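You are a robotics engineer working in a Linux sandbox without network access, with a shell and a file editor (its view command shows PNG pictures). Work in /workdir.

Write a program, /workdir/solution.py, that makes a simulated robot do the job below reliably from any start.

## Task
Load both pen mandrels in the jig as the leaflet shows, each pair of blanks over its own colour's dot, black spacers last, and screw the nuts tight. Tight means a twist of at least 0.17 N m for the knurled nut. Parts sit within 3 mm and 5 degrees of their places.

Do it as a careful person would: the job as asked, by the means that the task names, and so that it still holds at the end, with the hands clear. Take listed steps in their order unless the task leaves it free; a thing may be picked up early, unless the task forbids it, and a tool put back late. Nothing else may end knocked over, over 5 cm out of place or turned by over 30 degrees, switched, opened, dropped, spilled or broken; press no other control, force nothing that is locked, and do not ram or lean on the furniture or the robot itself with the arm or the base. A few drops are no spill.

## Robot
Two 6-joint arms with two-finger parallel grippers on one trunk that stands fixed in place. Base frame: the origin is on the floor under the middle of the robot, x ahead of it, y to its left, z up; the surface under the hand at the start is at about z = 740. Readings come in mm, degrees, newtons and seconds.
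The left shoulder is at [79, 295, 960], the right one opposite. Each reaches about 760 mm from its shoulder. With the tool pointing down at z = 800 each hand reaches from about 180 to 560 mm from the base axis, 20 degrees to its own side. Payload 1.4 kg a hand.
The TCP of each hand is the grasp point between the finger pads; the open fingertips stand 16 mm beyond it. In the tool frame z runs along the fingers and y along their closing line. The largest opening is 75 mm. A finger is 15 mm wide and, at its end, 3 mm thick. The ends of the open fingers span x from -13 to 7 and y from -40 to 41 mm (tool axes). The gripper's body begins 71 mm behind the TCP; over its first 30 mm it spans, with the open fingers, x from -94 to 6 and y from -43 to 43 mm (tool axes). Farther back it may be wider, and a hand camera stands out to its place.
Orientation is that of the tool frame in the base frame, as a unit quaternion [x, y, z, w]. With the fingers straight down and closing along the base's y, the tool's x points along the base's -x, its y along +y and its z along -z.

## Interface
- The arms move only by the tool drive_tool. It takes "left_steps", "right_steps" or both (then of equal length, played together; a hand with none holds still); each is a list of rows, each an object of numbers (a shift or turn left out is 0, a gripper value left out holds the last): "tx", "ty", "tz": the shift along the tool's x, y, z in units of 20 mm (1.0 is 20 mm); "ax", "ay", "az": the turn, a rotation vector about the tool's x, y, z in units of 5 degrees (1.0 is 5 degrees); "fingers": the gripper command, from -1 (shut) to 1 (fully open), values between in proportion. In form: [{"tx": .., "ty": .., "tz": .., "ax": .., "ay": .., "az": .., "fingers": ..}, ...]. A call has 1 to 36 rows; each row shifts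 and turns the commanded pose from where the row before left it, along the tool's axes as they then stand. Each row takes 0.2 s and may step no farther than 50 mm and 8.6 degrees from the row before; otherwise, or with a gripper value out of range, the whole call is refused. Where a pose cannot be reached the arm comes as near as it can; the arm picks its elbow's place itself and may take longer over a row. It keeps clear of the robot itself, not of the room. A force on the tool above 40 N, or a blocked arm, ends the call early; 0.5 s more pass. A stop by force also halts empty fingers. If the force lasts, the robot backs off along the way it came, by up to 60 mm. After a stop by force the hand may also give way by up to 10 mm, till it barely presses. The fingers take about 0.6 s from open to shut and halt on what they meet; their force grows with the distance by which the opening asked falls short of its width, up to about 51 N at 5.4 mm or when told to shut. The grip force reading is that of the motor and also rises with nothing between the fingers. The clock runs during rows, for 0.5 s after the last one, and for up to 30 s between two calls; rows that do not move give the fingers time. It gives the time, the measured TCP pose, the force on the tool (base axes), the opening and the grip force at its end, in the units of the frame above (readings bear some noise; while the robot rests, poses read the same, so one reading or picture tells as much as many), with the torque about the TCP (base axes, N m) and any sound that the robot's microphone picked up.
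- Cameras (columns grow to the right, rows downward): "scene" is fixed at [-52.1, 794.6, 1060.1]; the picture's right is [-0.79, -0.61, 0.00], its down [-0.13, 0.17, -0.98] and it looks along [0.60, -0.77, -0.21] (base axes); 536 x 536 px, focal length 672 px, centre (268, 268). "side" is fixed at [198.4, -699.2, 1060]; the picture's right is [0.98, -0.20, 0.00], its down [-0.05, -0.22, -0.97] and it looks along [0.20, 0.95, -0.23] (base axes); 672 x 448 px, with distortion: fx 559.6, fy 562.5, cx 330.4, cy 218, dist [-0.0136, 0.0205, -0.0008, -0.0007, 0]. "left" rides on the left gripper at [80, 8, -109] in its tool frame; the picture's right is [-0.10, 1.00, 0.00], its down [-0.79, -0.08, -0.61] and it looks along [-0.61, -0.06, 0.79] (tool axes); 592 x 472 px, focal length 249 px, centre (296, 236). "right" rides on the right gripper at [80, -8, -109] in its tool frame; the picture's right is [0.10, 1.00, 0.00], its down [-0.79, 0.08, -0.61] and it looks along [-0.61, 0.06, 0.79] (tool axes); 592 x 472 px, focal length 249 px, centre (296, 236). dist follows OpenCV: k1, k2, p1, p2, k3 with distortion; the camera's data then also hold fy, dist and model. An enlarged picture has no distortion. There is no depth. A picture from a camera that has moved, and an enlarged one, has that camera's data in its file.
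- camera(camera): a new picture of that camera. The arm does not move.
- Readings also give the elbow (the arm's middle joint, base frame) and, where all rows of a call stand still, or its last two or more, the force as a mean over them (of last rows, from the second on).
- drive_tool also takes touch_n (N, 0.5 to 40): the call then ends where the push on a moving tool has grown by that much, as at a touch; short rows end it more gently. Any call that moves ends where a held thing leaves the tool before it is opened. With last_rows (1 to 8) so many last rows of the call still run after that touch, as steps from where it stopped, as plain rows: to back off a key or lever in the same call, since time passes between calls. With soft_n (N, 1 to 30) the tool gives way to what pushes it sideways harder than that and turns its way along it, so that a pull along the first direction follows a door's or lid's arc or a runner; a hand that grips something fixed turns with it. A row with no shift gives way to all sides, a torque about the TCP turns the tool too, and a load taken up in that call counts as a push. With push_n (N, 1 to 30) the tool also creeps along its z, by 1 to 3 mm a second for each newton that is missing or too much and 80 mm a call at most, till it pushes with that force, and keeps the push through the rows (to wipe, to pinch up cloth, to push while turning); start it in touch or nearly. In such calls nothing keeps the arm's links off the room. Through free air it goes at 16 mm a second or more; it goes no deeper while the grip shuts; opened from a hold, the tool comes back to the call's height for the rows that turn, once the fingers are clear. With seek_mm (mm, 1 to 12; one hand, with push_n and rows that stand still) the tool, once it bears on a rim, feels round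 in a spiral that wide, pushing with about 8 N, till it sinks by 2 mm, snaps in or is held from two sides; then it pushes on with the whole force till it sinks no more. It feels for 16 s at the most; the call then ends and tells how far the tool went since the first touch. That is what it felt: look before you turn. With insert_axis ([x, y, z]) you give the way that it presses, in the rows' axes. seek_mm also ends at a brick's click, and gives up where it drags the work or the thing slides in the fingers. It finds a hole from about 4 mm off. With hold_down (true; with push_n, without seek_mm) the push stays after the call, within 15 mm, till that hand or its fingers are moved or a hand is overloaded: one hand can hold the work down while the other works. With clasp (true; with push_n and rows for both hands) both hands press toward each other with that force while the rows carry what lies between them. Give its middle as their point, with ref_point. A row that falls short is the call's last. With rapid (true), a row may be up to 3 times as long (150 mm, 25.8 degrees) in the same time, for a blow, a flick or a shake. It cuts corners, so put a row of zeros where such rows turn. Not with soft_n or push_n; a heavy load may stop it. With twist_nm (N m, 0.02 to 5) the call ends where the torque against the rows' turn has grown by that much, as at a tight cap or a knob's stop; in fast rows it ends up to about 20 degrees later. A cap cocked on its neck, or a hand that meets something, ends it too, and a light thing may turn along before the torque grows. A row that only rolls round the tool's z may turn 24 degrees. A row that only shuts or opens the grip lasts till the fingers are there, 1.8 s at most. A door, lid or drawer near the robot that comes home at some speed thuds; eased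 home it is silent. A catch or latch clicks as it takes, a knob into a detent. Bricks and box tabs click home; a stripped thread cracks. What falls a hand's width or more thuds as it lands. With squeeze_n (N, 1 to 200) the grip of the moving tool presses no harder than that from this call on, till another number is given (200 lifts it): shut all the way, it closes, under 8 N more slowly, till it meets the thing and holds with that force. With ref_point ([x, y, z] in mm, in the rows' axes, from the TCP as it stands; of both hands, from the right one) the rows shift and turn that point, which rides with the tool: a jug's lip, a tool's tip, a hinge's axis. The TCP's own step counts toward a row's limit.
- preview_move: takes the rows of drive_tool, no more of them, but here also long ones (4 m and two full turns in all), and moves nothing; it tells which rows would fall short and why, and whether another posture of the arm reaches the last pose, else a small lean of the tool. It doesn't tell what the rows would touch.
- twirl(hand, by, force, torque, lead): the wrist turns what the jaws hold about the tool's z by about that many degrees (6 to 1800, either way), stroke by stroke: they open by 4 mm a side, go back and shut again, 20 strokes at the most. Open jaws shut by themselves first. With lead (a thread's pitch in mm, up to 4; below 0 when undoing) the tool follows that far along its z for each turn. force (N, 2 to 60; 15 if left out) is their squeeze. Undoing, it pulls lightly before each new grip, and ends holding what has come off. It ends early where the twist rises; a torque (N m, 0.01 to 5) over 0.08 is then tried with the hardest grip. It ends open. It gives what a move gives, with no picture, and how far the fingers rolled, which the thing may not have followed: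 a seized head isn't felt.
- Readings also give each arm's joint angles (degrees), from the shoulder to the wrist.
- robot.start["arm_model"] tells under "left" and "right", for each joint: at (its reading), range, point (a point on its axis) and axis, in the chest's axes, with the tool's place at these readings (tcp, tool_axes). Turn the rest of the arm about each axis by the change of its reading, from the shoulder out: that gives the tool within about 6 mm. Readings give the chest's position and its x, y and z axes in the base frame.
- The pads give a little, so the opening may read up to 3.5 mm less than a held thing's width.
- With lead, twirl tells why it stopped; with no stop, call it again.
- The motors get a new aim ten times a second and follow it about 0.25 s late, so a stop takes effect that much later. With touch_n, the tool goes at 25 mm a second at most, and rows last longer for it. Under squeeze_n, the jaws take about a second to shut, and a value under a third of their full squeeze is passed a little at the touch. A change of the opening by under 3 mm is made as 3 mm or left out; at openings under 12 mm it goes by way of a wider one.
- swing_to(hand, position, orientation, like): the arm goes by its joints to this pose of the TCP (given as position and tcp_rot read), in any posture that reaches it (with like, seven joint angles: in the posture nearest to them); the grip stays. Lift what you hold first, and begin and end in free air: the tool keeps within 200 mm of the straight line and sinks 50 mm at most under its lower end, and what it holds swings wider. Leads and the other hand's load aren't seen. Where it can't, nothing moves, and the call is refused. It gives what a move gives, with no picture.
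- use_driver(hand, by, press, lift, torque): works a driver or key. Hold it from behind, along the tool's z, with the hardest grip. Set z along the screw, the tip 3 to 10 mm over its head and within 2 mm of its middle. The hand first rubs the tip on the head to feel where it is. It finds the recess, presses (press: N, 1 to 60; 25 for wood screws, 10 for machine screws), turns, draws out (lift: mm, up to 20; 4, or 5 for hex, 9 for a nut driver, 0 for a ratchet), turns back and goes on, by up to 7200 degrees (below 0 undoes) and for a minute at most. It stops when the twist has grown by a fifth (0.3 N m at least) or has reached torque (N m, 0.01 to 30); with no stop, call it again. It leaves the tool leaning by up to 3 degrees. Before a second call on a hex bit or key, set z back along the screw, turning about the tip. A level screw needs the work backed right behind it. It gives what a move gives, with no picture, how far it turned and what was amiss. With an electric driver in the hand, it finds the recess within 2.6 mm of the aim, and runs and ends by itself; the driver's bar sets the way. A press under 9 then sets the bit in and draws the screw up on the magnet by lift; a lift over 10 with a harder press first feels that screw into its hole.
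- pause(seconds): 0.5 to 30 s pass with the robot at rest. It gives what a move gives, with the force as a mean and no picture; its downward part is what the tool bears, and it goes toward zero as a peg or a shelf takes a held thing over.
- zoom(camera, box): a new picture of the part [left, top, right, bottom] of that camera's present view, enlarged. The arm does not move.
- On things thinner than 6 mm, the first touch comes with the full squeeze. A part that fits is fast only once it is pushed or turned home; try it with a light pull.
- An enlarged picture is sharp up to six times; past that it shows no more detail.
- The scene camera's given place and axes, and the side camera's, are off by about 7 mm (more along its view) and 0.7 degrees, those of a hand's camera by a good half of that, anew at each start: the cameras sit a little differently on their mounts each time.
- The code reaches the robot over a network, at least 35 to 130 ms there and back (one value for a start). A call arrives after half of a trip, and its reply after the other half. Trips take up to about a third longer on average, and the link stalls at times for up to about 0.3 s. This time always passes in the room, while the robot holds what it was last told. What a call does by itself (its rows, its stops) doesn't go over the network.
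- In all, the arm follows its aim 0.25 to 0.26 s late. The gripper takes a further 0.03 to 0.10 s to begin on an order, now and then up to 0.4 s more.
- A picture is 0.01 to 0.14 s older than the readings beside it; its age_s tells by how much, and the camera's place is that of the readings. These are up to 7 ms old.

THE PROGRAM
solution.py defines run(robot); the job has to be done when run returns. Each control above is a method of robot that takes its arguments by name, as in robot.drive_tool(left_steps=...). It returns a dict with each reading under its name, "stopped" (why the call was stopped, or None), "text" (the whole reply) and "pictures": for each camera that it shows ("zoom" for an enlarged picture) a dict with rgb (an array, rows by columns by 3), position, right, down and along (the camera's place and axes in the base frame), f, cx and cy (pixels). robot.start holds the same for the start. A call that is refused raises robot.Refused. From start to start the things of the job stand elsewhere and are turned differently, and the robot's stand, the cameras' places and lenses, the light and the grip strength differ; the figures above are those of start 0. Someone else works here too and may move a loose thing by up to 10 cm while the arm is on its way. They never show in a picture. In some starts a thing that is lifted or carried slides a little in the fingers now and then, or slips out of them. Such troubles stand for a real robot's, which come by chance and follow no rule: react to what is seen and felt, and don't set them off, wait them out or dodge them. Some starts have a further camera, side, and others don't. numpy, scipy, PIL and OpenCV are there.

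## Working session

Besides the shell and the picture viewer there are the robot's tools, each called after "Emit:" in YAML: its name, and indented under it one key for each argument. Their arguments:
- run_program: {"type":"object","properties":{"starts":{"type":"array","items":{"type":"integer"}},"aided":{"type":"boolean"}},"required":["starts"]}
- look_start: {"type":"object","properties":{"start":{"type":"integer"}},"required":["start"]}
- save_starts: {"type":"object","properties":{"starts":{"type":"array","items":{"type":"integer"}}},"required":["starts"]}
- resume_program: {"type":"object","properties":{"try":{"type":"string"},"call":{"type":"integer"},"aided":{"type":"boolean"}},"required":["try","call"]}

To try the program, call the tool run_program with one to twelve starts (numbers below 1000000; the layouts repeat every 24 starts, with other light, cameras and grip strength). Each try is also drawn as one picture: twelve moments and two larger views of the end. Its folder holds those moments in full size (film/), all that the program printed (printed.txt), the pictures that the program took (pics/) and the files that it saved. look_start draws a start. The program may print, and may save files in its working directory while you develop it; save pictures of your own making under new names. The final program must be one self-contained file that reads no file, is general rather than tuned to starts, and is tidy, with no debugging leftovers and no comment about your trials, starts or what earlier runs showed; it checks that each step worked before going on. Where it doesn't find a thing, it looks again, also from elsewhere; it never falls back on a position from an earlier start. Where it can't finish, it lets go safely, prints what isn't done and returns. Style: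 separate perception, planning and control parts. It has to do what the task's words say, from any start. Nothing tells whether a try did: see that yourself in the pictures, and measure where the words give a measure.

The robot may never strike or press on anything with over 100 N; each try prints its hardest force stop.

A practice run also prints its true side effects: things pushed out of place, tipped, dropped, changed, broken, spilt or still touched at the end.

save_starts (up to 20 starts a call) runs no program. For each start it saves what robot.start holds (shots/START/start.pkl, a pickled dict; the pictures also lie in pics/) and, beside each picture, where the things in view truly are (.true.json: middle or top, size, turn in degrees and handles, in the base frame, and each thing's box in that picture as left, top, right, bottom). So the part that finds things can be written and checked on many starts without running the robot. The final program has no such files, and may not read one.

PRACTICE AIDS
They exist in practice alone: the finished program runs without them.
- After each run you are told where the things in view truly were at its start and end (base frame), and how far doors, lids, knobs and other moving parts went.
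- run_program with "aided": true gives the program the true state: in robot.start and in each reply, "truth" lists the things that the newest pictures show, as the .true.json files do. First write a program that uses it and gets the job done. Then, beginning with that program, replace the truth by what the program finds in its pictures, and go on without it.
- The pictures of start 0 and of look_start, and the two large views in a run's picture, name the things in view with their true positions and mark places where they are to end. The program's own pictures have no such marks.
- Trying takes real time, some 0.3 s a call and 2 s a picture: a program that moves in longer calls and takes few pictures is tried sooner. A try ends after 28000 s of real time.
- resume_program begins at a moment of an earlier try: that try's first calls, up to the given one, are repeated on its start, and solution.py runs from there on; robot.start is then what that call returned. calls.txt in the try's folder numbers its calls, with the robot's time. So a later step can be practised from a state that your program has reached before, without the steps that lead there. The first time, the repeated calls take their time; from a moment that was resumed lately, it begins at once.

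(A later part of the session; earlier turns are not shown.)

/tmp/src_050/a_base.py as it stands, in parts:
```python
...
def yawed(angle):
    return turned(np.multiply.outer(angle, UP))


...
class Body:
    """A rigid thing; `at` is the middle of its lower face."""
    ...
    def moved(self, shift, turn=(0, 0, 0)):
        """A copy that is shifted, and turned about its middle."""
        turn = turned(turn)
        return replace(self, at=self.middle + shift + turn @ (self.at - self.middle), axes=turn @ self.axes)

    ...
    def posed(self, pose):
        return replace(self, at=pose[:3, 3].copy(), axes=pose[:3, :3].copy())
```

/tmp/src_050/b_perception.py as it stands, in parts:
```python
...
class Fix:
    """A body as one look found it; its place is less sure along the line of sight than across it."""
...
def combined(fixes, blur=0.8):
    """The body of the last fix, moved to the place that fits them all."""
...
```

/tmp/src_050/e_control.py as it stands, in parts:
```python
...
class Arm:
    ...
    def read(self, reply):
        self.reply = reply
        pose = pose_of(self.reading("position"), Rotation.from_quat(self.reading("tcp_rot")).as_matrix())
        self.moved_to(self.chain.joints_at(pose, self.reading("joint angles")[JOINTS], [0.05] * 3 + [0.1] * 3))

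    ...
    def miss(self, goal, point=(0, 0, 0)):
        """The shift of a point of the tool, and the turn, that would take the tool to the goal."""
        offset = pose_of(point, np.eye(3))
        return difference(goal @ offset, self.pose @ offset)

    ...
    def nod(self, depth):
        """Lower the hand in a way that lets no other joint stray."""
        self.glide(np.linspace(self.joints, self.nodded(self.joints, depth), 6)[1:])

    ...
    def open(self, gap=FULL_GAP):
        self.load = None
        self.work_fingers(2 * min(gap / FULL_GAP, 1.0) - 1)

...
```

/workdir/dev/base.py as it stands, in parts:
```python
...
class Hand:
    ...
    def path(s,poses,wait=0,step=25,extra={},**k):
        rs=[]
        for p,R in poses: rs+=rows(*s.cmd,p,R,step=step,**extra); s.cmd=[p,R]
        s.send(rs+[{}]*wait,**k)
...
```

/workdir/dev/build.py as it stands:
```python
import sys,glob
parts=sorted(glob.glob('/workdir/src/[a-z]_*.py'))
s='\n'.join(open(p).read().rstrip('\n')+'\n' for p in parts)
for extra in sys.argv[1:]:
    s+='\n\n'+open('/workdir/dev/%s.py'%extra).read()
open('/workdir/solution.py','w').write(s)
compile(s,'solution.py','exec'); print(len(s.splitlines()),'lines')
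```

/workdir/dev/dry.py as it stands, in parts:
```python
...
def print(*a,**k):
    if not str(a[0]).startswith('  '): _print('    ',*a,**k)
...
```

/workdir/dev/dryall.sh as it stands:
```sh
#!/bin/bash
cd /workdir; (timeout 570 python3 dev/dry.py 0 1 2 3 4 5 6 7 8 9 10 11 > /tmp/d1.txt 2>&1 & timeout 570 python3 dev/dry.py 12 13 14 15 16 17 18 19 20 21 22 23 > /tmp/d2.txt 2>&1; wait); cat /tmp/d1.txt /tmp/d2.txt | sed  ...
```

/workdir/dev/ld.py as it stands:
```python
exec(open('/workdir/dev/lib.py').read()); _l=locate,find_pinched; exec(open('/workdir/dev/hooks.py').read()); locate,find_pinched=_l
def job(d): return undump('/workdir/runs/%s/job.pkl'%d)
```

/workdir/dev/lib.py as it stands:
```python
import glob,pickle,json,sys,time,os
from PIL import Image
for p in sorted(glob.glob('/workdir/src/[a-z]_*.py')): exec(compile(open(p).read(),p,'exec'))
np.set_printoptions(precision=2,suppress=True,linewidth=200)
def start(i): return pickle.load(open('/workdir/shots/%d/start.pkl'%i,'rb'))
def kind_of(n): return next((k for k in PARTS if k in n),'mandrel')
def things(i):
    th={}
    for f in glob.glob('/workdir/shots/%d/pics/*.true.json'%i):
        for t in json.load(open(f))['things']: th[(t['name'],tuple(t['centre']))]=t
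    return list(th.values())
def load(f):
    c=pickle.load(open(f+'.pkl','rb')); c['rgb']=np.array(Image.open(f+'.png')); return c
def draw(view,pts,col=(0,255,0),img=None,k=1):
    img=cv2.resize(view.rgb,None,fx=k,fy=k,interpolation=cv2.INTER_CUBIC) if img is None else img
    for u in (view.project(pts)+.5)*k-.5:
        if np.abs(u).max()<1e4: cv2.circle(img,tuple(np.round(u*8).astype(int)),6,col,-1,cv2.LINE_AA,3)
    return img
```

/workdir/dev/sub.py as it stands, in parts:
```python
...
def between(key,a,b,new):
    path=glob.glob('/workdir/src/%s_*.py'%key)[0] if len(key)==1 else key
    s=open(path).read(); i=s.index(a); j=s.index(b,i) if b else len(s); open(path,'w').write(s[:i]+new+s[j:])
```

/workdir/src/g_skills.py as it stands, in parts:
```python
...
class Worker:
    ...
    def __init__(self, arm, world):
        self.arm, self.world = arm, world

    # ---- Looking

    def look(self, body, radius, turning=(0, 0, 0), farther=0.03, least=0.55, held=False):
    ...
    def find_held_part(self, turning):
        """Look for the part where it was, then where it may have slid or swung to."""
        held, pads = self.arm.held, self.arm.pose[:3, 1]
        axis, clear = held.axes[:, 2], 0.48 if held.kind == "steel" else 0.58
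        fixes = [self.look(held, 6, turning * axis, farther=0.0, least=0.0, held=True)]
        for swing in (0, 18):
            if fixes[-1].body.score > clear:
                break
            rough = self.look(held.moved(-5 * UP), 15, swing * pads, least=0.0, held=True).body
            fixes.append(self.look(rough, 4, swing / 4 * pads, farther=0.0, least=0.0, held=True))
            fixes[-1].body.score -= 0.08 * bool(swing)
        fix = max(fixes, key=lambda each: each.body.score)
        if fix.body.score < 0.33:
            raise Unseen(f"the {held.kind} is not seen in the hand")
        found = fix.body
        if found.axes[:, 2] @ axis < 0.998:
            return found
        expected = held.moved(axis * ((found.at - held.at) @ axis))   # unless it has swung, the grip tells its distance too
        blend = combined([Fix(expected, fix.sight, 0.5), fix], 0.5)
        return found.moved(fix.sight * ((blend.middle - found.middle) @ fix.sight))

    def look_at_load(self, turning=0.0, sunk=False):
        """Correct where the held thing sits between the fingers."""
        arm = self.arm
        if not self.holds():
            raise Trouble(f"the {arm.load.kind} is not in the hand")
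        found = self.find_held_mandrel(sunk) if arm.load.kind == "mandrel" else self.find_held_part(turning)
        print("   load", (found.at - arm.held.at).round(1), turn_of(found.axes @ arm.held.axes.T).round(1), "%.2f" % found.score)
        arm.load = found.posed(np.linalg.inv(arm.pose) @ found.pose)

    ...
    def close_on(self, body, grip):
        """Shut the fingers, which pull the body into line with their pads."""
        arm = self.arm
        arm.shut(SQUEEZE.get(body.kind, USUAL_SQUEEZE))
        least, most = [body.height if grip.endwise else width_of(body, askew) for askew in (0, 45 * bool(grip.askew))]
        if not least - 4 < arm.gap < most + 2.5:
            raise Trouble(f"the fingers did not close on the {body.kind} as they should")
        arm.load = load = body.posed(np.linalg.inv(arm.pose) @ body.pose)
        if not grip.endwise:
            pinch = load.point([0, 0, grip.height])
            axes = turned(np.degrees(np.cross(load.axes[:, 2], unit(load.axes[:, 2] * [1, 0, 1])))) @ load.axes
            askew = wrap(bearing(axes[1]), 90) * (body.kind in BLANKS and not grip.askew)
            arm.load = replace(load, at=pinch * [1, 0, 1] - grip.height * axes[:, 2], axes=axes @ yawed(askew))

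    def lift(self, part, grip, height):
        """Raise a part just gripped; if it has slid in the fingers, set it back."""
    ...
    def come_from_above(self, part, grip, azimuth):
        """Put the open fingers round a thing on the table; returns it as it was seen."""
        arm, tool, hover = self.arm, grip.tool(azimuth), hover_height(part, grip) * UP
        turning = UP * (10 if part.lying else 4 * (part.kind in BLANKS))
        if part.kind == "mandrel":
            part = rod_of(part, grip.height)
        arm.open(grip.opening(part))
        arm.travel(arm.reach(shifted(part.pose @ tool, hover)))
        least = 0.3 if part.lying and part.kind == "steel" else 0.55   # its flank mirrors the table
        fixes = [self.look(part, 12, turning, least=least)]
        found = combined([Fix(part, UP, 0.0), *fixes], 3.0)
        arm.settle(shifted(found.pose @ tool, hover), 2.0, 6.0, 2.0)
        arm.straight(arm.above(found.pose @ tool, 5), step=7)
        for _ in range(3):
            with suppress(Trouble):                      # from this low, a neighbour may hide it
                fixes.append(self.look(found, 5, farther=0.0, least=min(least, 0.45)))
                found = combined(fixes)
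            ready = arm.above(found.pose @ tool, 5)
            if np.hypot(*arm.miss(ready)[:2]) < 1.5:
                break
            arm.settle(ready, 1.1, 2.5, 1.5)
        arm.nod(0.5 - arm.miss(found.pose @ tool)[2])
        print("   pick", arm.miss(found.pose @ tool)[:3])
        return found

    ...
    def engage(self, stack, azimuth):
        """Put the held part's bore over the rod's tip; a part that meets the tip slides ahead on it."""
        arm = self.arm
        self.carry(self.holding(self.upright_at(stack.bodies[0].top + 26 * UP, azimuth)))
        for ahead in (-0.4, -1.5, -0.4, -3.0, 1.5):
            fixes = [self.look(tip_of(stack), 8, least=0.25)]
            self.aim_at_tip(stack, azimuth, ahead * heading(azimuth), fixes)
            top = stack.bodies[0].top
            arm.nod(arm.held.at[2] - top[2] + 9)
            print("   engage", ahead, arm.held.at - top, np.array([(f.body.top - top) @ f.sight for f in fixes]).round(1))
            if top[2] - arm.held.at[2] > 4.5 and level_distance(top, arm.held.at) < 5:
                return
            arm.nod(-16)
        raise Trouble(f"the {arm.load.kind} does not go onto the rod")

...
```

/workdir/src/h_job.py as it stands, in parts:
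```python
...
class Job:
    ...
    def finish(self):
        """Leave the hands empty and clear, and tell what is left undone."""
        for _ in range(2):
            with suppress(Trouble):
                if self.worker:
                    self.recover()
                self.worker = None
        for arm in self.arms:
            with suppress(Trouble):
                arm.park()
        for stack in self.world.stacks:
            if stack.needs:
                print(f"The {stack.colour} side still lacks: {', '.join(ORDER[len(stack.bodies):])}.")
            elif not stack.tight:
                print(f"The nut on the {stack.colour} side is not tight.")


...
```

```bash
cd /workdir; cat > /tmp/e.py <<'E'
import sys; sys.path.insert(0,'/workdir/dev'); from sub import *
sub('g','''        self.arm, self.world = arm, world

''','''        self.arm, self.world = arm, world
        self.gripped = None                              # the load as the fingers closed on it

''')
between('g','''        found = fix.body
        if found.axes[:, 2] @ axis < 0.998:''','''    def look_at_load''','''        found, gripped = fix.body, self.gripped.posed(self.arm.pose @ self.gripped.pose)
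        if found.axes[:, 2] @ gripped.axes[:, 2] < 0.998:
            return found
        expected = gripped.moved(axis * ((found.at - gripped.at) @ axis))   # unless it has swung, the grip tells its distance too
        blend = combined([Fix(expected, fix.sight, 0.5), fix], 0.5)
        return found.moved(fix.sight * ((blend.middle - found.middle) @ fix.sight))

''')
sub('g','''axes=axes @ yawed(askew))
''','''axes=axes @ yawed(askew))
        self.gripped = arm.load
''')
sub('g','for ahead in (-0.4, -1.5, -0.4, -3.0, 1.5):','for ahead in (-0.4, -0.4, 1.4, -2.2, 3.2, -4.0):')
sub('g','''        arm.nod(0.5 - arm.miss(found.pose @ tool)[2])
''','''        for _ in range(2):
            arm.nod(0.5 - arm.miss(found.pose @ tool)[2])
            if arm.miss(found.pose @ tool)[2] > -2.5:
                break
''')
E
python3 /tmp/e.py; cat > /tmp/n6.py <<'E'
exec(open('/workdir/dev/ld.py').read())
import re
# how would the blend respond to a look that is off along the sight by d, and across by a?
b=Body('spacer',np.zeros(3)); s=np.array([1.,0,0])
for a in (0,.5,1,2):
    print(a,[round(combined([Fix(b,s,.5),Fix(b.moved([d,a,0]),s,1.)],.5).at[0],1) for d in (1,2,3,4,6,8)])
E
python3 /tmp/n6.py; grep -h "   load" runs/046_start*/detail.txt | awk -F'[][]' '{split($4,a," "); t=sqrt(a[1]^2+a[2]^2); h[int(t)]++} END{for(k in h) print k,h[k]}' | sort -n
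```

```text
0 [np.float64(0.3), np.float64(0.6), np.float64(0.7), np.float64(0.7), np.float64(0.6), np.float64(0.5)]
0.5 [np.float64(0.4), np.float64(0.7), np.float64(0.8), np.float64(0.8), np.float64(0.7), np.float64(0.5)]
1 [np.float64(0.5), np.float64(0.9), np.float64(1.2), np.float64(1.3), np.float64(1.1), np.float64(0.8)]
2 [np.float64(0.7), np.float64(1.4), np.float64(2.0), np.float64(2.6), np.float64(2.9), np.float64(2.4)]
0 755
1 38
2 11
3 2
4 2
5 4
7 4
```

```bash
cd /workdir; cat > /tmp/n7.py <<'E'
import glob,re,numpy as np
for f in sorted(glob.glob('/workdir/runs/0[34]?_start*/readings.txt')):
    d=f[:-13]; L=open(f).read().splitlines()
    try: det=open(d+'/detail.txt').read().splitlines()
    except: continue
    if len(L)<300: continue
    for i,l in enumerate(L):
        if 'left the tool' in l and not l.startswith('TEXT'):
            n=int(l.split()[0]); p=re.search(r'p\[(.*?)\]',l)[1]; q=re.search(r'p\[(.*?)\]',L[i-1])
            k=[j for j,x in enumerate(det) if x.startswith('  > ') and int(re.search(r'call (\d+)',x)[1])<=n]
            if not k: continue
            rv=next((x for x in det[k[-1]:] if x.startswith('   review')),'')
            print(d[-11:],det[k[-1]].split('tilt')[0][4:],'at',p,'->',re.sub(r'array|np.float64','',rv[10:95]))
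E
python3 /tmp/n7.py
```

```text
036_start11 nut [ 598. -110.] r  at 585.9 -64.1 840.6 -> 6 [('nut', ([597., -78.]))]
036_start14 steel [434.  91.] l  at  498.3  110.9 1085.7 -> 6 [('yellow', ([423., 165.])), ('nut', ([424.,  18.])), ('brass', ([43
/036_start7 steel [296. -10.] r  at 313.3   7.8 820.6 -> 6 [('nut', ([ 515., -167.])), ('yellow', ([532.,  -8.])), ('spacer', (
040_start14 steel [605. -27.] r  at 434.1 -88.3 777.7 -> 2 [('steel', ([ 433., -104.,  746.]), np.False_, 0, (0.83))] []
041_start45 nut [ 346. -156.] l  at 380.9 -51.5 908.9 -> 6 [('nut', ([338., -71., 752.]), np.True_, -11, (0.7))] []
041_start45 nut [315.   6.] r  at 326.1  16.  822.3 -> 2 [('nut', ([284.,  34., 746.]), np.False_, 0, (0.81))] []
045_start61 brass [361. -46.] r  at 367.9 -15.1 966.9 -> 2 [('brass', ([385.,  56., 746.]), False, 0, 0.88)] []
045_start61 nut [273.   0.] l  at 388.3  44.7 944.9 -> 32 [('spacer', ([446., 103., 966.]), False, 0, 0.7)] ['nut']
045_start63 steel [552. -45.] r  at  505.6  -83.3 1037.6 -> 2 [('steel', ([ 580., -130.,  746.]), True, 62, 0.69)] []
045_start64 steel [391. -91.] l  at  526.1    6.4 1021.4 -> 3 [('steel', ([403.,  70., 746.]), False, 0, 0.77)] []
045_start64 yellow [472. 205.] l  at 428.9 149.8 952.4 -> 32 [('purple', ([537., 167., 861.]), False, 1, 0.96)] ['yellow']
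045_start65 steel [369. -75.] r  at 366.9 -67.  801.1 -> 2 [('steel', ([367., -81., 746.]), True, 130, 0.67)] []
046_start73 nut [ 429. -211.] r  at  470.3  -95.2 1063.1 -> 2 [('nut', ([ 543., -165.,  746.]), False, 0, 0.86)] []
046_start75 steel [639.  56.] l  at  554.8   50.2 1048.9 -> 2 [('steel', ([569.,  94., 746.]), True, 5, 0.74)] []
046_start75 nut [ 314. -230.] l  at  405.6 -162.3  957.5 -> 3 [('nut', ([ 279., -229.,  746.]), False, 0, 0.78)] []
046_start76 steel [ 469. -201.] r  at  429.3 -309.8 1001.4 -> 12 [('steel', ([ 344., -333.,  746.]), True, 124, 0.73)] []
046_start76 nut [ 479. -464.] r  at  486.9 -476.5  797.5 -> 2 [('nut', ([ 480., -465.,  746.]), False, 0, 0.84)] []
046_start80 nut [ 500. -186.] r  at 529.3 -87.9 951.9 -> 2 [('nut', ([ 509., -147.,  746.]), False, 0, 0.85)] []
```

```bash
cd /workdir; bash dev/dryall.sh; echo; python3 dev/build.py hooks x_full
```

```text
0(1048) 1(1128) 2(1118) 3(1162) 4(1071) 5(1190) 6(1201) 7(1121) 8(1192) 9(1195) 10(1190) 11(1119) 12(1133) 13(1143) 14(1308) 15(1122) 16(1098) 17(1108) 18(1142) 19(1232) 20(1120) 21(1195) 22(1130) 23(1256) 
3299 lines
```

Emit:
run_program:
  starts: [81,82,83,84,85,86,87,88,89,90,91,92]

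```text
start 81: the program ran to its end; ended at 2049 s after 1032 calls; force stops 0; side effects: none; picture: runs/052_start81/film.png
truly, at the start (base frame, mm): pen mandrel middle [486.0, 200.0, 871.0], turned -90.0 degrees; steel bushing middle [600.0, -50.0, 745.0], turned -65.0 degrees; purple pen blank middle [630.0, 288.0, 765.0], turned -79.0 degrees; brass bushing middle [530.0, -274.0, 746.0], turned -96.0 degrees; purple pen blank middle [320.0, 12.0, 765.0], turned 105.0 degrees; steel bushing middle [344.0, -29.0, 745.0], turned 119.0 degrees; black spacer middle [323.0, -229.0, 748.0], turned 116.0 degrees; pen mandrel middle [554.0, 200.0, 871.0], turned -90.0 degrees; steel bushing middle [296.0, -193.0, 745.0], turned 23.0 degrees; yellow pen blank middle [288.0, 149.0, 765.0], turned -87.0 degrees; brass bushing middle [408.0, 60.0, 746.0], turned 108.0 degrees; yellow pen blank middle [391.0, 246.0, 765.0], turned 153.0 degrees; steel bushing middle [373.0, -72.0, 745.0], turned 36.0 degrees; black spacer middle [561.0, 21.0, 748.0], turned -34.0 degrees; knurled nut middle [379.0, -139.0, 745.0], turned 88.0 degrees; knurled nut middle [675.0, -243.0, 745.0], turned -64.0 degrees
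truly, at the end (base frame, mm): pen mandrel middle [490.0, 5.0, 871.0], turned -93.0 degrees; steel bushing middle [490.0, 6.0, 829.0], turned -64.0 degrees; purple pen blank middle [490.0, 6.0, 922.0], turned -95.0 degrees; brass bushing middle [490.0, 6.0, 891.0], turned -72.0 degrees; purple pen blank middle [490.0, 6.0, 860.0], turned -178.0 degrees; steel bushing middle [490.0, 6.0, 952.0], turned 124.0 degrees; black spacer middle [490.0, -105.0, 966.0], turned 86.0 degrees; pen mandrel middle [490.0, -105.0, 870.0], turned -154.0 degrees; steel bushing middle [490.0, -105.0, 952.0], turned -38.0 degrees; yellow pen blank middle [490.0, -105.0, 860.0], turned 176.0 degrees; brass bushing middle [490.0, -105.0, 891.0], turned 77.0 degrees; yellow pen blank middle [490.0, -105.0, 922.0], turned 85.0 degrees; steel bushing middle [490.0, -105.0, 829.0], turned 19.0 degrees; black spacer middle [490.0, 6.0, 966.0], turned -75.0 degrees; knurled nut middle [490.0, -105.0, 979.0], turned 86.0 degrees; knurled nut middle [490.0, 5.0, 979.0], turned -60.0 degrees
Both mandrels are loaded and their nuts are tight.
calls 1032 setbacks 0 t 2048 real 1427 [8, 8] [True, True]

start 82: the program ran to its end; ended at 2024 s after 1063 calls; force stops 0; side effects: none; picture: runs/052_start82/film.png
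truly, at the start (base frame, mm): pen mandrel middle [536.0, 300.0, 871.0], turned -90.0 degrees; steel bushing middle [412.0, -55.0, 745.0], turned 156.0 degrees; purple pen blank middle [391.0, 221.0, 765.0], turned -135.0 degrees; brass bushing middle [491.0, -121.0, 746.0], turned -13.0 degrees; purple pen blank middle [439.0, 342.0, 765.0], turned 117.0 degrees; steel bushing middle [397.0, -133.0, 745.0], turned -35.0 degrees; black spacer middle [458.0, -78.0, 748.0], turned -97.0 degrees; pen mandrel middle [604.0, 300.0, 871.0], turned -90.0 degrees; steel bushing middle [415.0, -17.0, 745.0], turned 154.0 degrees; yellow pen blank middle [381.0, 106.0, 765.0], turned -117.0 degrees; brass bushing middle [362.0, -123.0, 746.0], turned 67.0 degrees; yellow pen blank middle [377.0, 312.0, 765.0], turned -174.0 degrees; steel bushing middle [603.0, -93.0, 745.0], turned -145.0 degrees; black spacer middle [631.0, 54.0, 748.0], turned 119.0 degrees; knurled nut middle [434.0, -210.0, 745.0], turned -6.0 degrees; knurled nut middle [548.0, 211.0, 745.0], turned -123.0 degrees
truly, at the end (base frame, mm): pen mandrel middle [540.0, 105.0, 871.0], turned -94.0 degrees; steel bushing middle [540.0, -5.0, 829.0], turned 179.0 degrees; purple pen blank middle [540.0, 105.0, 860.0], turned -93.0 degrees; brass bushing middle [540.0, -5.0, 891.0], turned 21.0 degrees; purple pen blank middle [540.0, 105.0, 922.0], turned 86.0 degrees; steel bushing middle [540.0, 105.0, 952.0], turned -27.0 degrees; black spacer middle [540.0, -5.0, 966.0], turned -28.0 degrees; pen mandrel middle [540.0, -5.0, 871.0], turned -153.0 degrees; steel bushing middle [540.0, 105.0, 829.0], turned 171.0 degrees; yellow pen blank middle [540.0, -5.0, 860.0], turned -93.0 degrees; brass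 bushing middle [540.0, 105.0, 891.0], turned 92.0 degrees; yellow pen blank middle [540.0, -5.0, 922.0], turned -93.0 degrees; steel bushing middle [540.0, -5.0, 952.0], turned -72.0 degrees; black spacer middle [540.0, 105.0, 966.0], turned 135.0 degrees; knurled nut middle [540.0, -5.0, 979.0], turned -15.0 degrees; knurled nut middle [540.0, 105.0, 979.0], turned -146.0 degrees
Both mandrels are loaded and their nuts are tight.
calls 1063 setbacks 2 t 2024 real 1492 [8, 8] [True, True]

start 83: the program ran to its end; ended at 1316 s after 813 calls; force stops 0; side effects: none; picture: runs/052_start83/film.png
truly, at the start (base frame, mm): pen mandrel middle [436.0, 250.0, 871.0], turned -90.0 degrees; steel bushing middle [569.0, -19.0, 745.0], turned -83.0 degrees; purple pen blank middle [304.0, -138.0, 765.0], turned -109.0 degrees; brass bushing middle [232.0, -175.0, 746.0], turned -163.0 degrees; purple pen blank middle [504.0, 359.0, 765.0], turned 124.0 degrees; steel bushing middle [344.0, -231.0, 745.0], turned -106.0 degrees; black spacer middle [402.0, -216.0, 748.0], turned -76.0 degrees; pen mandrel middle [504.0, 250.0, 871.0], turned -90.0 degrees; steel bushing middle [360.0, 213.0, 745.0], turned -87.0 degrees; yellow pen blank middle [576.0, 324.0, 765.0], turned 21.0 degrees; brass bushing middle [330.0, -75.0, 746.0], turned 177.0 degrees; yellow pen blank middle [321.0, -16.0, 765.0], turned -30.0 degrees; steel bushing middle [490.0, -196.0, 745.0], turned 123.0 degrees; black spacer middle [531.0, -67.0, 748.0], turned -29.0 degrees; knurled nut middle [368.0, -122.0, 745.0], turned -87.0 degrees; knurled nut middle [595.0, -115.0, 745.0], turned -150.0 degrees
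truly, at the end (base frame, mm): pen mandrel middle [440.0, -55.0, 871.0], turned -147.0 degrees; steel bushing middle [440.0, -55.0, 952.0], turned -115.0 degrees; purple pen blank middle [440.0, 55.0, 860.0], turned 1.0 degrees; brass bushing middle [440.0, -55.0, 891.0], turned -118.0 degrees; purple pen blank middle [440.0, 55.0, 922.0], turned 90.0 degrees; steel bushing middle [440.0, 55.0, 829.0], turned -96.0 degrees; black spacer middle [402.0, -216.0, 748.0], turned -76.0 degrees; pen mandrel middle [440.0, 55.0, 871.0], turned -151.0 degrees; steel bushing middle [406.0, 293.0, 746.0], turned 2.0 degrees; yellow pen blank middle [440.0, -55.0, 922.0], turned 90.0 degrees; brass bushing middle [440.0, 55.0, 891.0], turned -151.0 degrees; yellow pen blank middle [440.0, -55.0, 860.0], turned -91.0 degrees; steel bushing middle [440.0, -55.0, 829.0], turned 150.0 degrees; black spacer middle [531.0, -67.0, 748.0], turned -29.0 degrees; knurled nut middle [368.0, -122.0, 745.0], turned -87.0 degrees; knurled nut middle [595.0, -115.0, 745.0], turned -150.0 degrees
The job is not done: no hand can get at the next part.
calls 813 setbacks 5 t 1316 real 900 [5, 6] [False, False]

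start 84: the program ran to its end; ended at 1858 s after 941 calls; force stops 0; side effects: none; picture: runs/052_start84/film.png
truly, at the start (base frame, mm): pen mandrel middle [436.0, 300.0, 871.0], turned -90.0 degrees; steel bushing middle [527.0, -157.0, 745.0], turned -134.0 degrees; purple pen blank middle [513.0, 191.0, 765.0], turned 94.0 degrees; brass bushing middle [574.0, -197.0, 746.0], turned 177.0 degrees; purple pen blank middle [582.0, 308.0, 765.0], turned -44.0 degrees; steel bushing middle [352.0, -192.0, 745.0], turned 113.0 degrees; black spacer middle [271.0, -55.0, 748.0], turned 129.0 degrees; pen mandrel middle [504.0, 300.0, 871.0], turned -90.0 degrees; steel bushing middle [557.0, 49.0, 745.0], turned 160.0 degrees; yellow pen blank middle [351.0, 98.0, 765.0], turned -129.0 degrees; brass bushing middle [558.0, 16.0, 746.0], turned 98.0 degrees; yellow pen blank middle [604.0, 253.0, 765.0], turned 179.0 degrees; steel bushing middle [243.0, 175.0, 745.0], turned 110.0 degrees; black spacer middle [264.0, 71.0, 748.0], turned -33.0 degrees; knurled nut middle [275.0, -187.0, 745.0], turned -4.0 degrees; knurled nut middle [401.0, -119.0, 745.0], turned -2.0 degrees
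truly, at the end (base frame, mm): pen mandrel middle [440.0, -5.0, 871.0], turned -153.0 degrees; steel bushing middle [440.0, -5.0, 829.0], turned -123.0 degrees; purple pen blank middle [440.0, 105.0, 860.0], turned 84.0 degrees; brass bushing middle [440.0, -5.0, 891.0], turned -165.0 degrees; purple pen blank middle [440.0, 105.0, 922.0], turned -95.0 degrees; steel bushing middle [440.0, 105.0, 829.0], turned 152.0 degrees; black spacer middle [440.0, -5.0, 966.0], turned 147.0 degrees; pen mandrel middle [440.0, 105.0, 871.0], turned -94.0 degrees; steel bushing middle [440.0, 105.0, 952.0], turned -156.0 degrees; yellow pen blank middle [440.0, -5.0, 860.0], turned 175.0 degrees; brass bushing middle [440.0, 105.0, 891.0], turned 83.0 degrees; yellow pen blank middle [440.0, -5.0, 922.0], turned 175.0 degrees; steel bushing middle [440.0, -5.0, 952.0], turned 58.0 degrees; black spacer middle [440.0, 105.0, 966.0], turned 0.0 degrees; knurled nut middle [440.0, 105.0, 979.0], turned 63.0 degrees; knurled nut middle [440.0, -5.0, 979.0], turned 1.0 degrees
Both mandrels are loaded and their nuts are tight.
calls 941 setbacks 0 t 1858 real 1317 [8, 8] [True, True]

start 85: the program ran to its end; ended at 1942 s after 982 calls; force stops 0; side effects: none; picture: runs/052_start85/film.png
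truly, at the start (base frame, mm): pen mandrel middle [436.0, 300.0, 871.0], turned -90.0 degrees; steel bushing middle [566.0, -8.0, 745.0], turned 2.0 degrees; purple pen blank middle [285.0, 242.0, 765.0], turned -133.0 degrees; brass bushing middle [355.0, -44.0, 746.0], turned -125.0 degrees; purple pen blank middle [230.0, 118.0, 765.0], turned 77.0 degrees; steel bushing middle [507.0, 19.0, 745.0], turned -53.0 degrees; black spacer middle [380.0, -225.0, 748.0], turned -82.0 degrees; pen mandrel middle [504.0, 300.0, 871.0], turned -90.0 degrees; steel bushing middle [302.0, -51.0, 745.0], turned -30.0 degrees; yellow pen blank middle [409.0, 192.0, 765.0], turned -66.0 degrees; brass bushing middle [289.0, 48.0, 746.0], turned 29.0 degrees; yellow pen blank middle [463.0, 211.0, 765.0], turned -138.0 degrees; steel bushing middle [416.0, -73.0, 745.0], turned -161.0 degrees; black spacer middle [338.0, 98.0, 748.0], turned 34.0 degrees; knurled nut middle [267.0, 2.0, 745.0], turned -86.0 degrees; knurled nut middle [605.0, -70.0, 745.0], turned -130.0 degrees
truly, at the end (base frame, mm): pen mandrel middle [440.0, -5.0, 871.0], turned -154.0 degrees; steel bushing middle [440.0, 105.0, 952.0], turned 16.0 degrees; purple pen blank middle [440.0, 105.0, 860.0], turned -94.0 degrees; brass bushing middle [440.0, -5.0, 891.0], turned -124.0 degrees; purple pen blank middle [440.0, 105.0, 922.0], turned 175.0 degrees; steel bushing middle [440.0, -5.0, 829.0], turned -121.0 degrees; black spacer middle [440.0, -5.0, 966.0], turned -59.0 degrees; pen mandrel middle [440.0, 105.0, 870.0], turned -94.0 degrees; steel bushing middle [440.0, 105.0, 829.0], turned -15.0 degrees; yellow pen blank middle [440.0, -5.0, 860.0], turned -99.0 degrees; brass bushing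 middle [440.0, 105.0, 891.0], turned 54.0 degrees; yellow pen blank middle [440.0, -5.0, 922.0], turned -95.0 degrees; steel bushing middle [440.0, -5.0, 952.0], turned -176.0 degrees; black spacer middle [440.0, 105.0, 966.0], turned 26.0 degrees; knurled nut middle [440.0, 105.0, 979.0], turned -41.0 degrees; knurled nut middle [440.0, -5.0, 979.0], turned -126.0 degrees
Both mandrels are loaded and their nuts are tight.
calls 982 setbacks 0 t 1941 real 1409 [8, 8] [True, True]

start 86: the program ran to its end; ended at 2403 s after 1238 calls; force stops 0; side effects: none; picture: runs/052_start86/film.png
truly, at the start (base frame, mm): pen mandrel middle [536.0, 300.0, 871.0], turned -90.0 degrees; steel bushing middle [619.0, -21.0, 745.0], turned -111.0 degrees; purple pen blank middle [388.0, 99.0, 765.0], turned -148.0 degrees; brass bushing middle [446.0, 132.0, 746.0], turned -156.0 degrees; purple pen blank middle [634.0, 128.0, 765.0], turned -169.0 degrees; steel bushing middle [449.0, 97.0, 745.0], turned 26.0 degrees; black spacer middle [384.0, -14.0, 748.0], turned -54.0 degrees; pen mandrel middle [604.0, 300.0, 871.0], turned -90.0 degrees; steel bushing middle [728.0, -180.0, 745.0], turned 34.0 degrees; yellow pen blank middle [438.0, 172.0, 765.0], turned -139.0 degrees; brass bushing middle [679.0, 67.0, 746.0], turned 155.0 degrees; yellow pen blank middle [661.0, 186.0, 765.0], turned -139.0 degrees; steel bushing middle [477.0, -166.0, 745.0], turned -174.0 degrees; black spacer middle [449.0, 247.0, 748.0], turned -73.0 degrees; knurled nut middle [360.0, -196.0, 745.0], turned -163.0 degrees; knurled nut middle [439.0, 24.0, 745.0], turned 132.0 degrees
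truly, at the end (base frame, mm): pen mandrel middle [540.0, 105.0, 871.0], turned -94.0 degrees; steel bushing middle [540.0, 105.0, 829.0], turned -128.0 degrees; purple pen blank middle [540.0, 105.0, 860.0], turned -94.0 degrees; brass bushing middle [540.0, -5.0, 891.0], turned -163.0 degrees; purple pen blank middle [540.0, 105.0, 922.0], turned -96.0 degrees; steel bushing middle [540.0, 105.0, 952.0], turned 30.0 degrees; black spacer middle [540.0, -5.0, 966.0], turned -72.0 degrees; pen mandrel middle [540.0, -5.0, 870.0], turned -153.0 degrees; steel bushing middle [540.0, -5.0, 952.0], turned 46.0 degrees; yellow pen blank middle [540.0, -4.0, 860.0], turned 172.0 degrees; brass bushing middle [540.0, 105.0, 891.0], turned 178.0 degrees; yellow pen blank middle [540.0, -5.0, 922.0], turned -93.0 degrees; steel bushing middle [540.0, -5.0, 829.0], turned -175.0 degrees; black spacer middle [540.0, 105.0, 966.0], turned -94.0 degrees; knurled nut middle [540.0, -5.0, 979.0], turned 166.0 degrees; knurled nut middle [540.0, 105.0, 979.0], turned 131.0 degrees
Both mandrels are loaded and their nuts are tight.
calls 1238 setbacks 3 t 2403 real 1600 [8, 8] [True, True]

start 87: the program ran to its end; ended at 2439 s after 1274 calls; force stops 0; side effects: none; picture: runs/052_start87/film.png
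truly, at the start (base frame, mm): pen mandrel middle [436.0, 250.0, 871.0], turned -90.0 degrees; steel bushing middle [551.0, -278.0, 745.0], turned 105.0 degrees; purple pen blank middle [264.0, 226.0, 765.0], turned -60.0 degrees; brass bushing middle [588.0, 13.0, 746.0], turned 3.0 degrees; purple pen blank middle [421.0, 145.0, 765.0], turned -94.0 degrees; steel bushing middle [547.0, -233.0, 745.0], turned 108.0 degrees; black spacer middle [330.0, -251.0, 748.0], turned -16.0 degrees; pen mandrel middle [504.0, 250.0, 871.0], turned -90.0 degrees; steel bushing middle [228.0, -139.0, 745.0], turned 75.0 degrees; yellow pen blank middle [273.0, 149.0, 765.0], turned 177.0 degrees; brass bushing middle [291.0, -165.0, 746.0], turned -71.0 degrees; yellow pen blank middle [253.0, 18.0, 765.0], turned 53.0 degrees; steel bushing middle [558.0, -42.0, 745.0], turned 118.0 degrees; black spacer middle [305.0, -68.0, 748.0], turned 45.0 degrees; knurled nut middle [290.0, -122.0, 745.0], turned -35.0 degrees; knurled nut middle [549.0, 38.0, 745.0], turned 98.0 degrees
truly, at the end (base frame, mm): pen mandrel middle [440.0, -55.0, 871.0], turned -153.0 degrees; steel bushing middle [440.0, -55.0, 829.0], turned 122.0 degrees; purple pen blank middle [440.0, 55.0, 922.0], turned -8.0 degrees; brass bushing middle [440.0, -55.0, 891.0], turned 21.0 degrees; purple pen blank middle [440.0, 55.0, 860.0], turned -97.0 degrees; steel bushing middle [440.0, 55.0, 829.0], turned 102.0 degrees; black spacer middle [440.0, -55.0, 966.0], turned 54.0 degrees; pen mandrel middle [440.0, 55.0, 871.0], turned -94.0 degrees; steel bushing middle [440.0, 55.0, 952.0], turned 114.0 degrees; yellow pen blank middle [440.0, -55.0, 860.0], turned 102.0 degrees; brass bushing middle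 [440.0, 55.0, 891.0], turned -51.0 degrees; yellow pen blank middle [440.0, -55.0, 922.0], turned -94.0 degrees; steel bushing middle [440.0, -55.0, 952.0], turned 93.0 degrees; black spacer middle [440.0, 55.0, 966.0], turned 53.0 degrees; knurled nut middle [440.0, -55.0, 979.0], turned -9.0 degrees; knurled nut middle [440.0, 55.0, 979.0], turned 141.0 degrees
Both mandrels are loaded and their nuts are tight.
calls 1274 setbacks 4 t 2439 real 1643 [8, 8] [True, True]

start 88: the program ran to its end; ended at 2210 s after 1249 calls; force stops 0; side effects: none; picture: runs/052_start88/film.png
truly, at the start (base frame, mm): pen mandrel middle [536.0, 350.0, 871.0], turned -90.0 degrees; steel bushing middle [380.0, -158.0, 745.0], turned 168.0 degrees; purple pen blank middle [404.0, 315.0, 765.0], turned -145.0 degrees; brass bushing middle [399.0, 95.0, 746.0], turned 40.0 degrees; purple pen blank middle [632.0, 152.0, 765.0], turned -136.0 degrees; steel bushing middle [410.0, 229.0, 745.0], turned 142.0 degrees; black spacer middle [449.0, 122.0, 748.0], turned 68.0 degrees; pen mandrel middle [604.0, 350.0, 871.0], turned -90.0 degrees; steel bushing middle [553.0, -23.0, 745.0], turned 70.0 degrees; yellow pen blank middle [625.0, 253.0, 765.0], turned 120.0 degrees; brass bushing middle [434.0, 5.0, 746.0], turned 107.0 degrees; yellow pen blank middle [476.0, 194.0, 765.0], turned -175.0 degrees; steel bushing middle [632.0, -97.0, 745.0], turned -82.0 degrees; black spacer middle [539.0, 208.0, 748.0], turned -32.0 degrees; knurled nut middle [380.0, 6.0, 745.0], turned 127.0 degrees; knurled nut middle [449.0, -110.0, 745.0], turned -55.0 degrees
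truly, at the end (base frame, mm): pen mandrel middle [540.0, 155.0, 871.0], turned -94.0 degrees; steel bushing middle [540.0, 45.0, 829.0], turned 180.0 degrees; purple pen blank middle [540.0, 155.0, 860.0], turned 175.0 degrees; brass bushing middle [540.0, 155.0, 891.0], turned 54.0 degrees; purple pen blank middle [540.0, 155.0, 922.0], turned -96.0 degrees; steel bushing middle [540.0, 155.0, 829.0], turned 151.0 degrees; black spacer middle [540.0, 155.0, 966.0], turned 75.0 degrees; pen mandrel middle [540.0, 45.0, 871.0], turned -154.0 degrees; steel bushing middle [540.0, 155.0, 952.0], turned 37.0 degrees; yellow pen blank middle [540.0, 45.0, 922.0], turned 80.0 degrees; brass bushing middle [540.0, 45.0, 891.0], turned 104.0 degrees; yellow pen blank middle [540.0, 45.0, 860.0], turned 176.0 degrees; steel bushing middle [540.0, 45.0, 952.0], turned -69.0 degrees; black spacer middle [540.0, 45.0, 966.0], turned 1.0 degrees; knurled nut middle [540.0, 155.0, 979.0], turned 149.0 degrees; knurled nut middle [540.0, 45.0, 979.0], turned -76.0 degrees
Both mandrels are loaded and their nuts are tight.
calls 1249 setbacks 0 t 2210 real 1524 [8, 8] [True, True]

start 89: the program ran to its end; ended at 1940 s after 991 calls; force stops 0; side effects: none; picture: runs/052_start89/film.png
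truly, at the start (base frame, mm): pen mandrel middle [436.0, 300.0, 871.0], turned -90.0 degrees; steel bushing middle [371.0, -71.0, 745.0], turned 64.0 degrees; purple pen blank middle [563.0, 195.0, 765.0], turned -90.0 degrees; brass bushing middle [520.0, 213.0, 746.0], turned -11.0 degrees; purple pen blank middle [556.0, 54.0, 765.0], turned -142.0 degrees; steel bushing middle [520.0, 9.0, 745.0], turned 132.0 degrees; black spacer middle [356.0, -223.0, 748.0], turned -135.0 degrees; pen mandrel middle [504.0, 300.0, 871.0], turned -90.0 degrees; steel bushing middle [269.0, 42.0, 745.0], turned 52.0 degrees; yellow pen blank middle [241.0, -35.0, 765.0], turned 137.0 degrees; brass bushing middle [410.0, -165.0, 746.0], turned 155.0 degrees; yellow pen blank middle [353.0, 83.0, 765.0], turned -137.0 degrees; steel bushing middle [469.0, -245.0, 745.0], turned -114.0 degrees; black spacer middle [361.0, -6.0, 748.0], turned 112.0 degrees; knurled nut middle [295.0, -153.0, 745.0], turned -65.0 degrees; knurled nut middle [521.0, -210.0, 745.0], turned -152.0 degrees
truly, at the end (base frame, mm): pen mandrel middle [440.0, -5.0, 870.0], turned -153.0 degrees; steel bushing middle [440.0, -5.0, 952.0], turned 52.0 degrees; purple pen blank middle [440.0, 105.0, 860.0], turned -96.0 degrees; brass bushing middle [440.0, 105.0, 891.0], turned -28.0 degrees; purple pen blank middle [440.0, 105.0, 922.0], turned -96.0 degrees; steel bushing middle [440.0, 105.0, 952.0], turned 74.0 degrees; black spacer middle [440.0, 105.0, 966.0], turned -78.0 degrees; pen mandrel middle [440.0, 105.0, 870.0], turned -93.0 degrees; steel bushing middle [440.0, 105.0, 829.0], turned 76.0 degrees; yellow pen blank middle [440.0, -5.0, 922.0], turned -97.0 degrees; brass bushing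 middle [440.0, -4.0, 891.0], turned 167.0 degrees; yellow pen blank middle [440.0, -5.0, 860.0], turned -96.0 degrees; steel bushing middle [440.0, -5.0, 829.0], turned -91.0 degrees; black spacer middle [440.0, -5.0, 966.0], turned 99.0 degrees; knurled nut middle [440.0, 105.0, 979.0], turned -30.0 degrees; knurled nut middle [440.0, -5.0, 979.0], turned -114.0 degrees
Both mandrels are loaded and their nuts are tight.
calls 991 setbacks 1 t 1940 real 1399 [8, 8] [True, True]

start 90: the program ran to its end; ended at 1852 s after 961 calls; force stops 0; side effects: none; picture: runs/052_start90/film.png
truly, at the start (base frame, mm): pen mandrel middle [436.0, 250.0, 871.0], turned -90.0 degrees; steel bushing middle [437.0, -205.0, 745.0], turned -41.0 degrees; purple pen blank middle [347.0, 68.0, 765.0], turned -98.0 degrees; brass bushing middle [232.0, -130.0, 746.0], turned -39.0 degrees; purple pen blank middle [322.0, 158.0, 765.0], turned -56.0 degrees; steel bushing middle [587.0, 65.0, 745.0], turned -99.0 degrees; black spacer middle [381.0, -269.0, 748.0], turned -130.0 degrees; pen mandrel middle [504.0, 250.0, 871.0], turned -90.0 degrees; steel bushing middle [267.0, -108.0, 745.0], turned -133.0 degrees; yellow pen blank middle [548.0, 69.0, 765.0], turned 70.0 degrees; brass bushing middle [537.0, 2.0, 746.0], turned 125.0 degrees; yellow pen blank middle [550.0, 111.0, 765.0], turned 78.0 degrees; steel bushing middle [231.0, -223.0, 745.0], turned -51.0 degrees; black spacer middle [401.0, -132.0, 748.0], turned 114.0 degrees; knurled nut middle [327.0, -152.0, 745.0], turned 32.0 degrees; knurled nut middle [496.0, -193.0, 745.0], turned 58.0 degrees
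truly, at the end (base frame, mm): pen mandrel middle [440.0, -55.0, 870.0], turned -154.0 degrees; steel bushing middle [440.0, -55.0, 829.0], turned -26.0 degrees; purple pen blank middle [440.0, 55.0, 922.0], turned -8.0 degrees; brass bushing middle [440.0, 55.0, 891.0], turned 33.0 degrees; purple pen blank middle [440.0, 55.0, 860.0], turned -6.0 degrees; steel bushing middle [440.0, -55.0, 952.0], turned -113.0 degrees; black spacer middle [440.0, 55.0, 966.0], turned -94.0 degrees; pen mandrel middle [440.0, 55.0, 870.0], turned -154.0 degrees; steel bushing middle [440.0, 55.0, 829.0], turned -95.0 degrees; yellow pen blank middle [440.0, -55.0, 922.0], turned -96.0 degrees; brass bushing middle [440.0, -55.0, 891.0], turned 60.0 degrees; yellow pen blank middle [440.0, -55.0, 860.0], turned 85.0 degrees; steel bushing middle [440.0, 55.0, 952.0], turned 3.0 degrees; black spacer middle [440.0, -55.0, 966.0], turned 111.0 degrees; knurled nut middle [440.0, 55.0, 979.0], turned 78.0 degrees; knurled nut middle [440.0, -55.0, 979.0], turned 95.0 degrees
Both mandrels are loaded and their nuts are tight.
calls 961 setbacks 0 t 1852 real 1325 [8, 8] [True, True]

start 91: the program ran to its end; ended at 2045 s after 1052 calls; force stops 0; side effects: none; picture: runs/052_start91/film.png
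truly, at the start (base frame, mm): pen mandrel middle [536.0, 250.0, 871.0], turned -90.0 degrees; steel bushing middle [433.0, 16.0, 745.0], turned 22.0 degrees; purple pen blank middle [617.0, 148.0, 765.0], turned 13.0 degrees; brass bushing middle [538.0, -262.0, 746.0], turned 131.0 degrees; purple pen blank middle [407.0, 162.0, 765.0], turned -59.0 degrees; steel bushing middle [396.0, -272.0, 745.0], turned -28.0 degrees; black spacer middle [344.0, -224.0, 748.0], turned -47.0 degrees; pen mandrel middle [604.0, 250.0, 871.0], turned -90.0 degrees; steel bushing middle [436.0, 99.0, 745.0], turned 171.0 degrees; yellow pen blank middle [543.0, 168.0, 765.0], turned -63.0 degrees; brass bushing middle [478.0, -149.0, 746.0], turned 177.0 degrees; yellow pen blank middle [334.0, 227.0, 765.0], turned 168.0 degrees; steel bushing middle [435.0, -75.0, 745.0], turned -168.0 degrees; black spacer middle [638.0, -67.0, 748.0], turned 158.0 degrees; knurled nut middle [376.0, -14.0, 745.0], turned 62.0 degrees; knurled nut middle [484.0, -204.0, 745.0], turned -107.0 degrees
truly, at the end (base frame, mm): pen mandrel middle [540.0, 55.0, 871.0], turned -94.0 degrees; steel bushing middle [540.0, 55.0, 829.0], turned 34.0 degrees; purple pen blank middle [540.0, 55.0, 922.0], turned 11.0 degrees; brass bushing middle [540.0, 55.0, 891.0], turned 173.0 degrees; purple pen blank middle [540.0, 55.0, 860.0], turned -5.0 degrees; steel bushing middle [540.0, -55.0, 952.0], turned 21.0 degrees; black spacer middle [540.0, -55.0, 966.0], turned 8.0 degrees; pen mandrel middle [540.0, -55.0, 870.0], turned -153.0 degrees; steel bushing middle [540.0, 55.0, 952.0], turned -179.0 degrees; yellow pen blank middle [540.0, -55.0, 922.0], turned -73.0 degrees; brass bushing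 middle [540.0, -55.0, 891.0], turned -168.0 degrees; yellow pen blank middle [540.0, -55.0, 860.0], turned 86.0 degrees; steel bushing middle [540.0, -54.0, 829.0], turned -170.0 degrees; black spacer middle [540.0, 55.0, 966.0], turned -158.0 degrees; knurled nut middle [540.0, 55.0, 979.0], turned 67.0 degrees; knurled nut middle [540.0, -55.0, 979.0], turned -114.0 degrees
Both mandrels are loaded and their nuts are tight.
calls 1052 setbacks 1 t 2045 real 1451 [8, 8] [True, True]

start 92: the program ran to its end; ended at 1801 s after 903 calls; force stops 0; side effects: none; picture: runs/052_start92/film.png
truly, at the start (base frame, mm): pen mandrel middle [486.0, 200.0, 871.0], turned -90.0 degrees; steel bushing middle [368.0, 64.0, 745.0], turned -70.0 degrees; purple pen blank middle [478.0, 107.0, 765.0], turned -13.0 degrees; brass bushing middle [617.0, -140.0, 746.0], turned -170.0 degrees; purple pen blank middle [385.0, 143.0, 765.0], turned 156.0 degrees; steel bushing middle [381.0, -77.0, 745.0], turned 154.0 degrees; black spacer middle [469.0, -272.0, 748.0], turned 169.0 degrees; pen mandrel middle [554.0, 200.0, 871.0], turned -90.0 degrees; steel bushing middle [565.0, -179.0, 745.0], turned 151.0 degrees; yellow pen blank middle [332.0, -40.0, 765.0], turned 125.0 degrees; brass bushing middle [375.0, -184.0, 746.0], turned -180.0 degrees; yellow pen blank middle [365.0, -140.0, 765.0], turned -24.0 degrees; steel bushing middle [513.0, -211.0, 745.0], turned 64.0 degrees; black spacer middle [307.0, -224.0, 748.0], turned -108.0 degrees; knurled nut middle [299.0, -267.0, 745.0], turned -22.0 degrees; knurled nut middle [450.0, -181.0, 745.0], turned 8.0 degrees
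truly, at the end (base frame, mm): pen mandrel middle [490.0, 5.0, 870.0], turned -93.0 degrees; steel bushing middle [490.0, 5.0, 829.0], turned -101.0 degrees; purple pen blank middle [490.0, 5.0, 922.0], turned -7.0 degrees; brass bushing middle [490.0, -105.0, 891.0], turned -176.0 degrees; purple pen blank middle [490.0, 5.0, 860.0], turned 176.0 degrees; steel bushing middle [490.0, -105.0, 952.0], turned 121.0 degrees; black spacer middle [490.0, -105.0, 966.0], turned 178.0 degrees; pen mandrel middle [490.0, -105.0, 870.0], turned -154.0 degrees; steel bushing middle [490.0, 5.0, 952.0], turned 151.0 degrees; yellow pen blank middle [490.0, -105.0, 860.0], turned 84.0 degrees; brass bushing middle [490.0, 5.0, 891.0], turned 132.0 degrees; yellow pen blank middle [490.0, -105.0, 922.0], turned -95.0 degrees; steel bushing middle [490.0, -105.0, 829.0], turned 67.0 degrees; black spacer middle [490.0, 5.0, 966.0], turned -94.0 degrees; knurled nut middle [490.0, 5.0, 979.0], turned 50.0 degrees; knurled nut middle [490.0, -105.0, 979.0], turned 8.0 degrees
Both mandrels are loaded and their nuts are tight.
calls 903 setbacks 0 t 1801 real 1305 [8, 8] [True, True]
```

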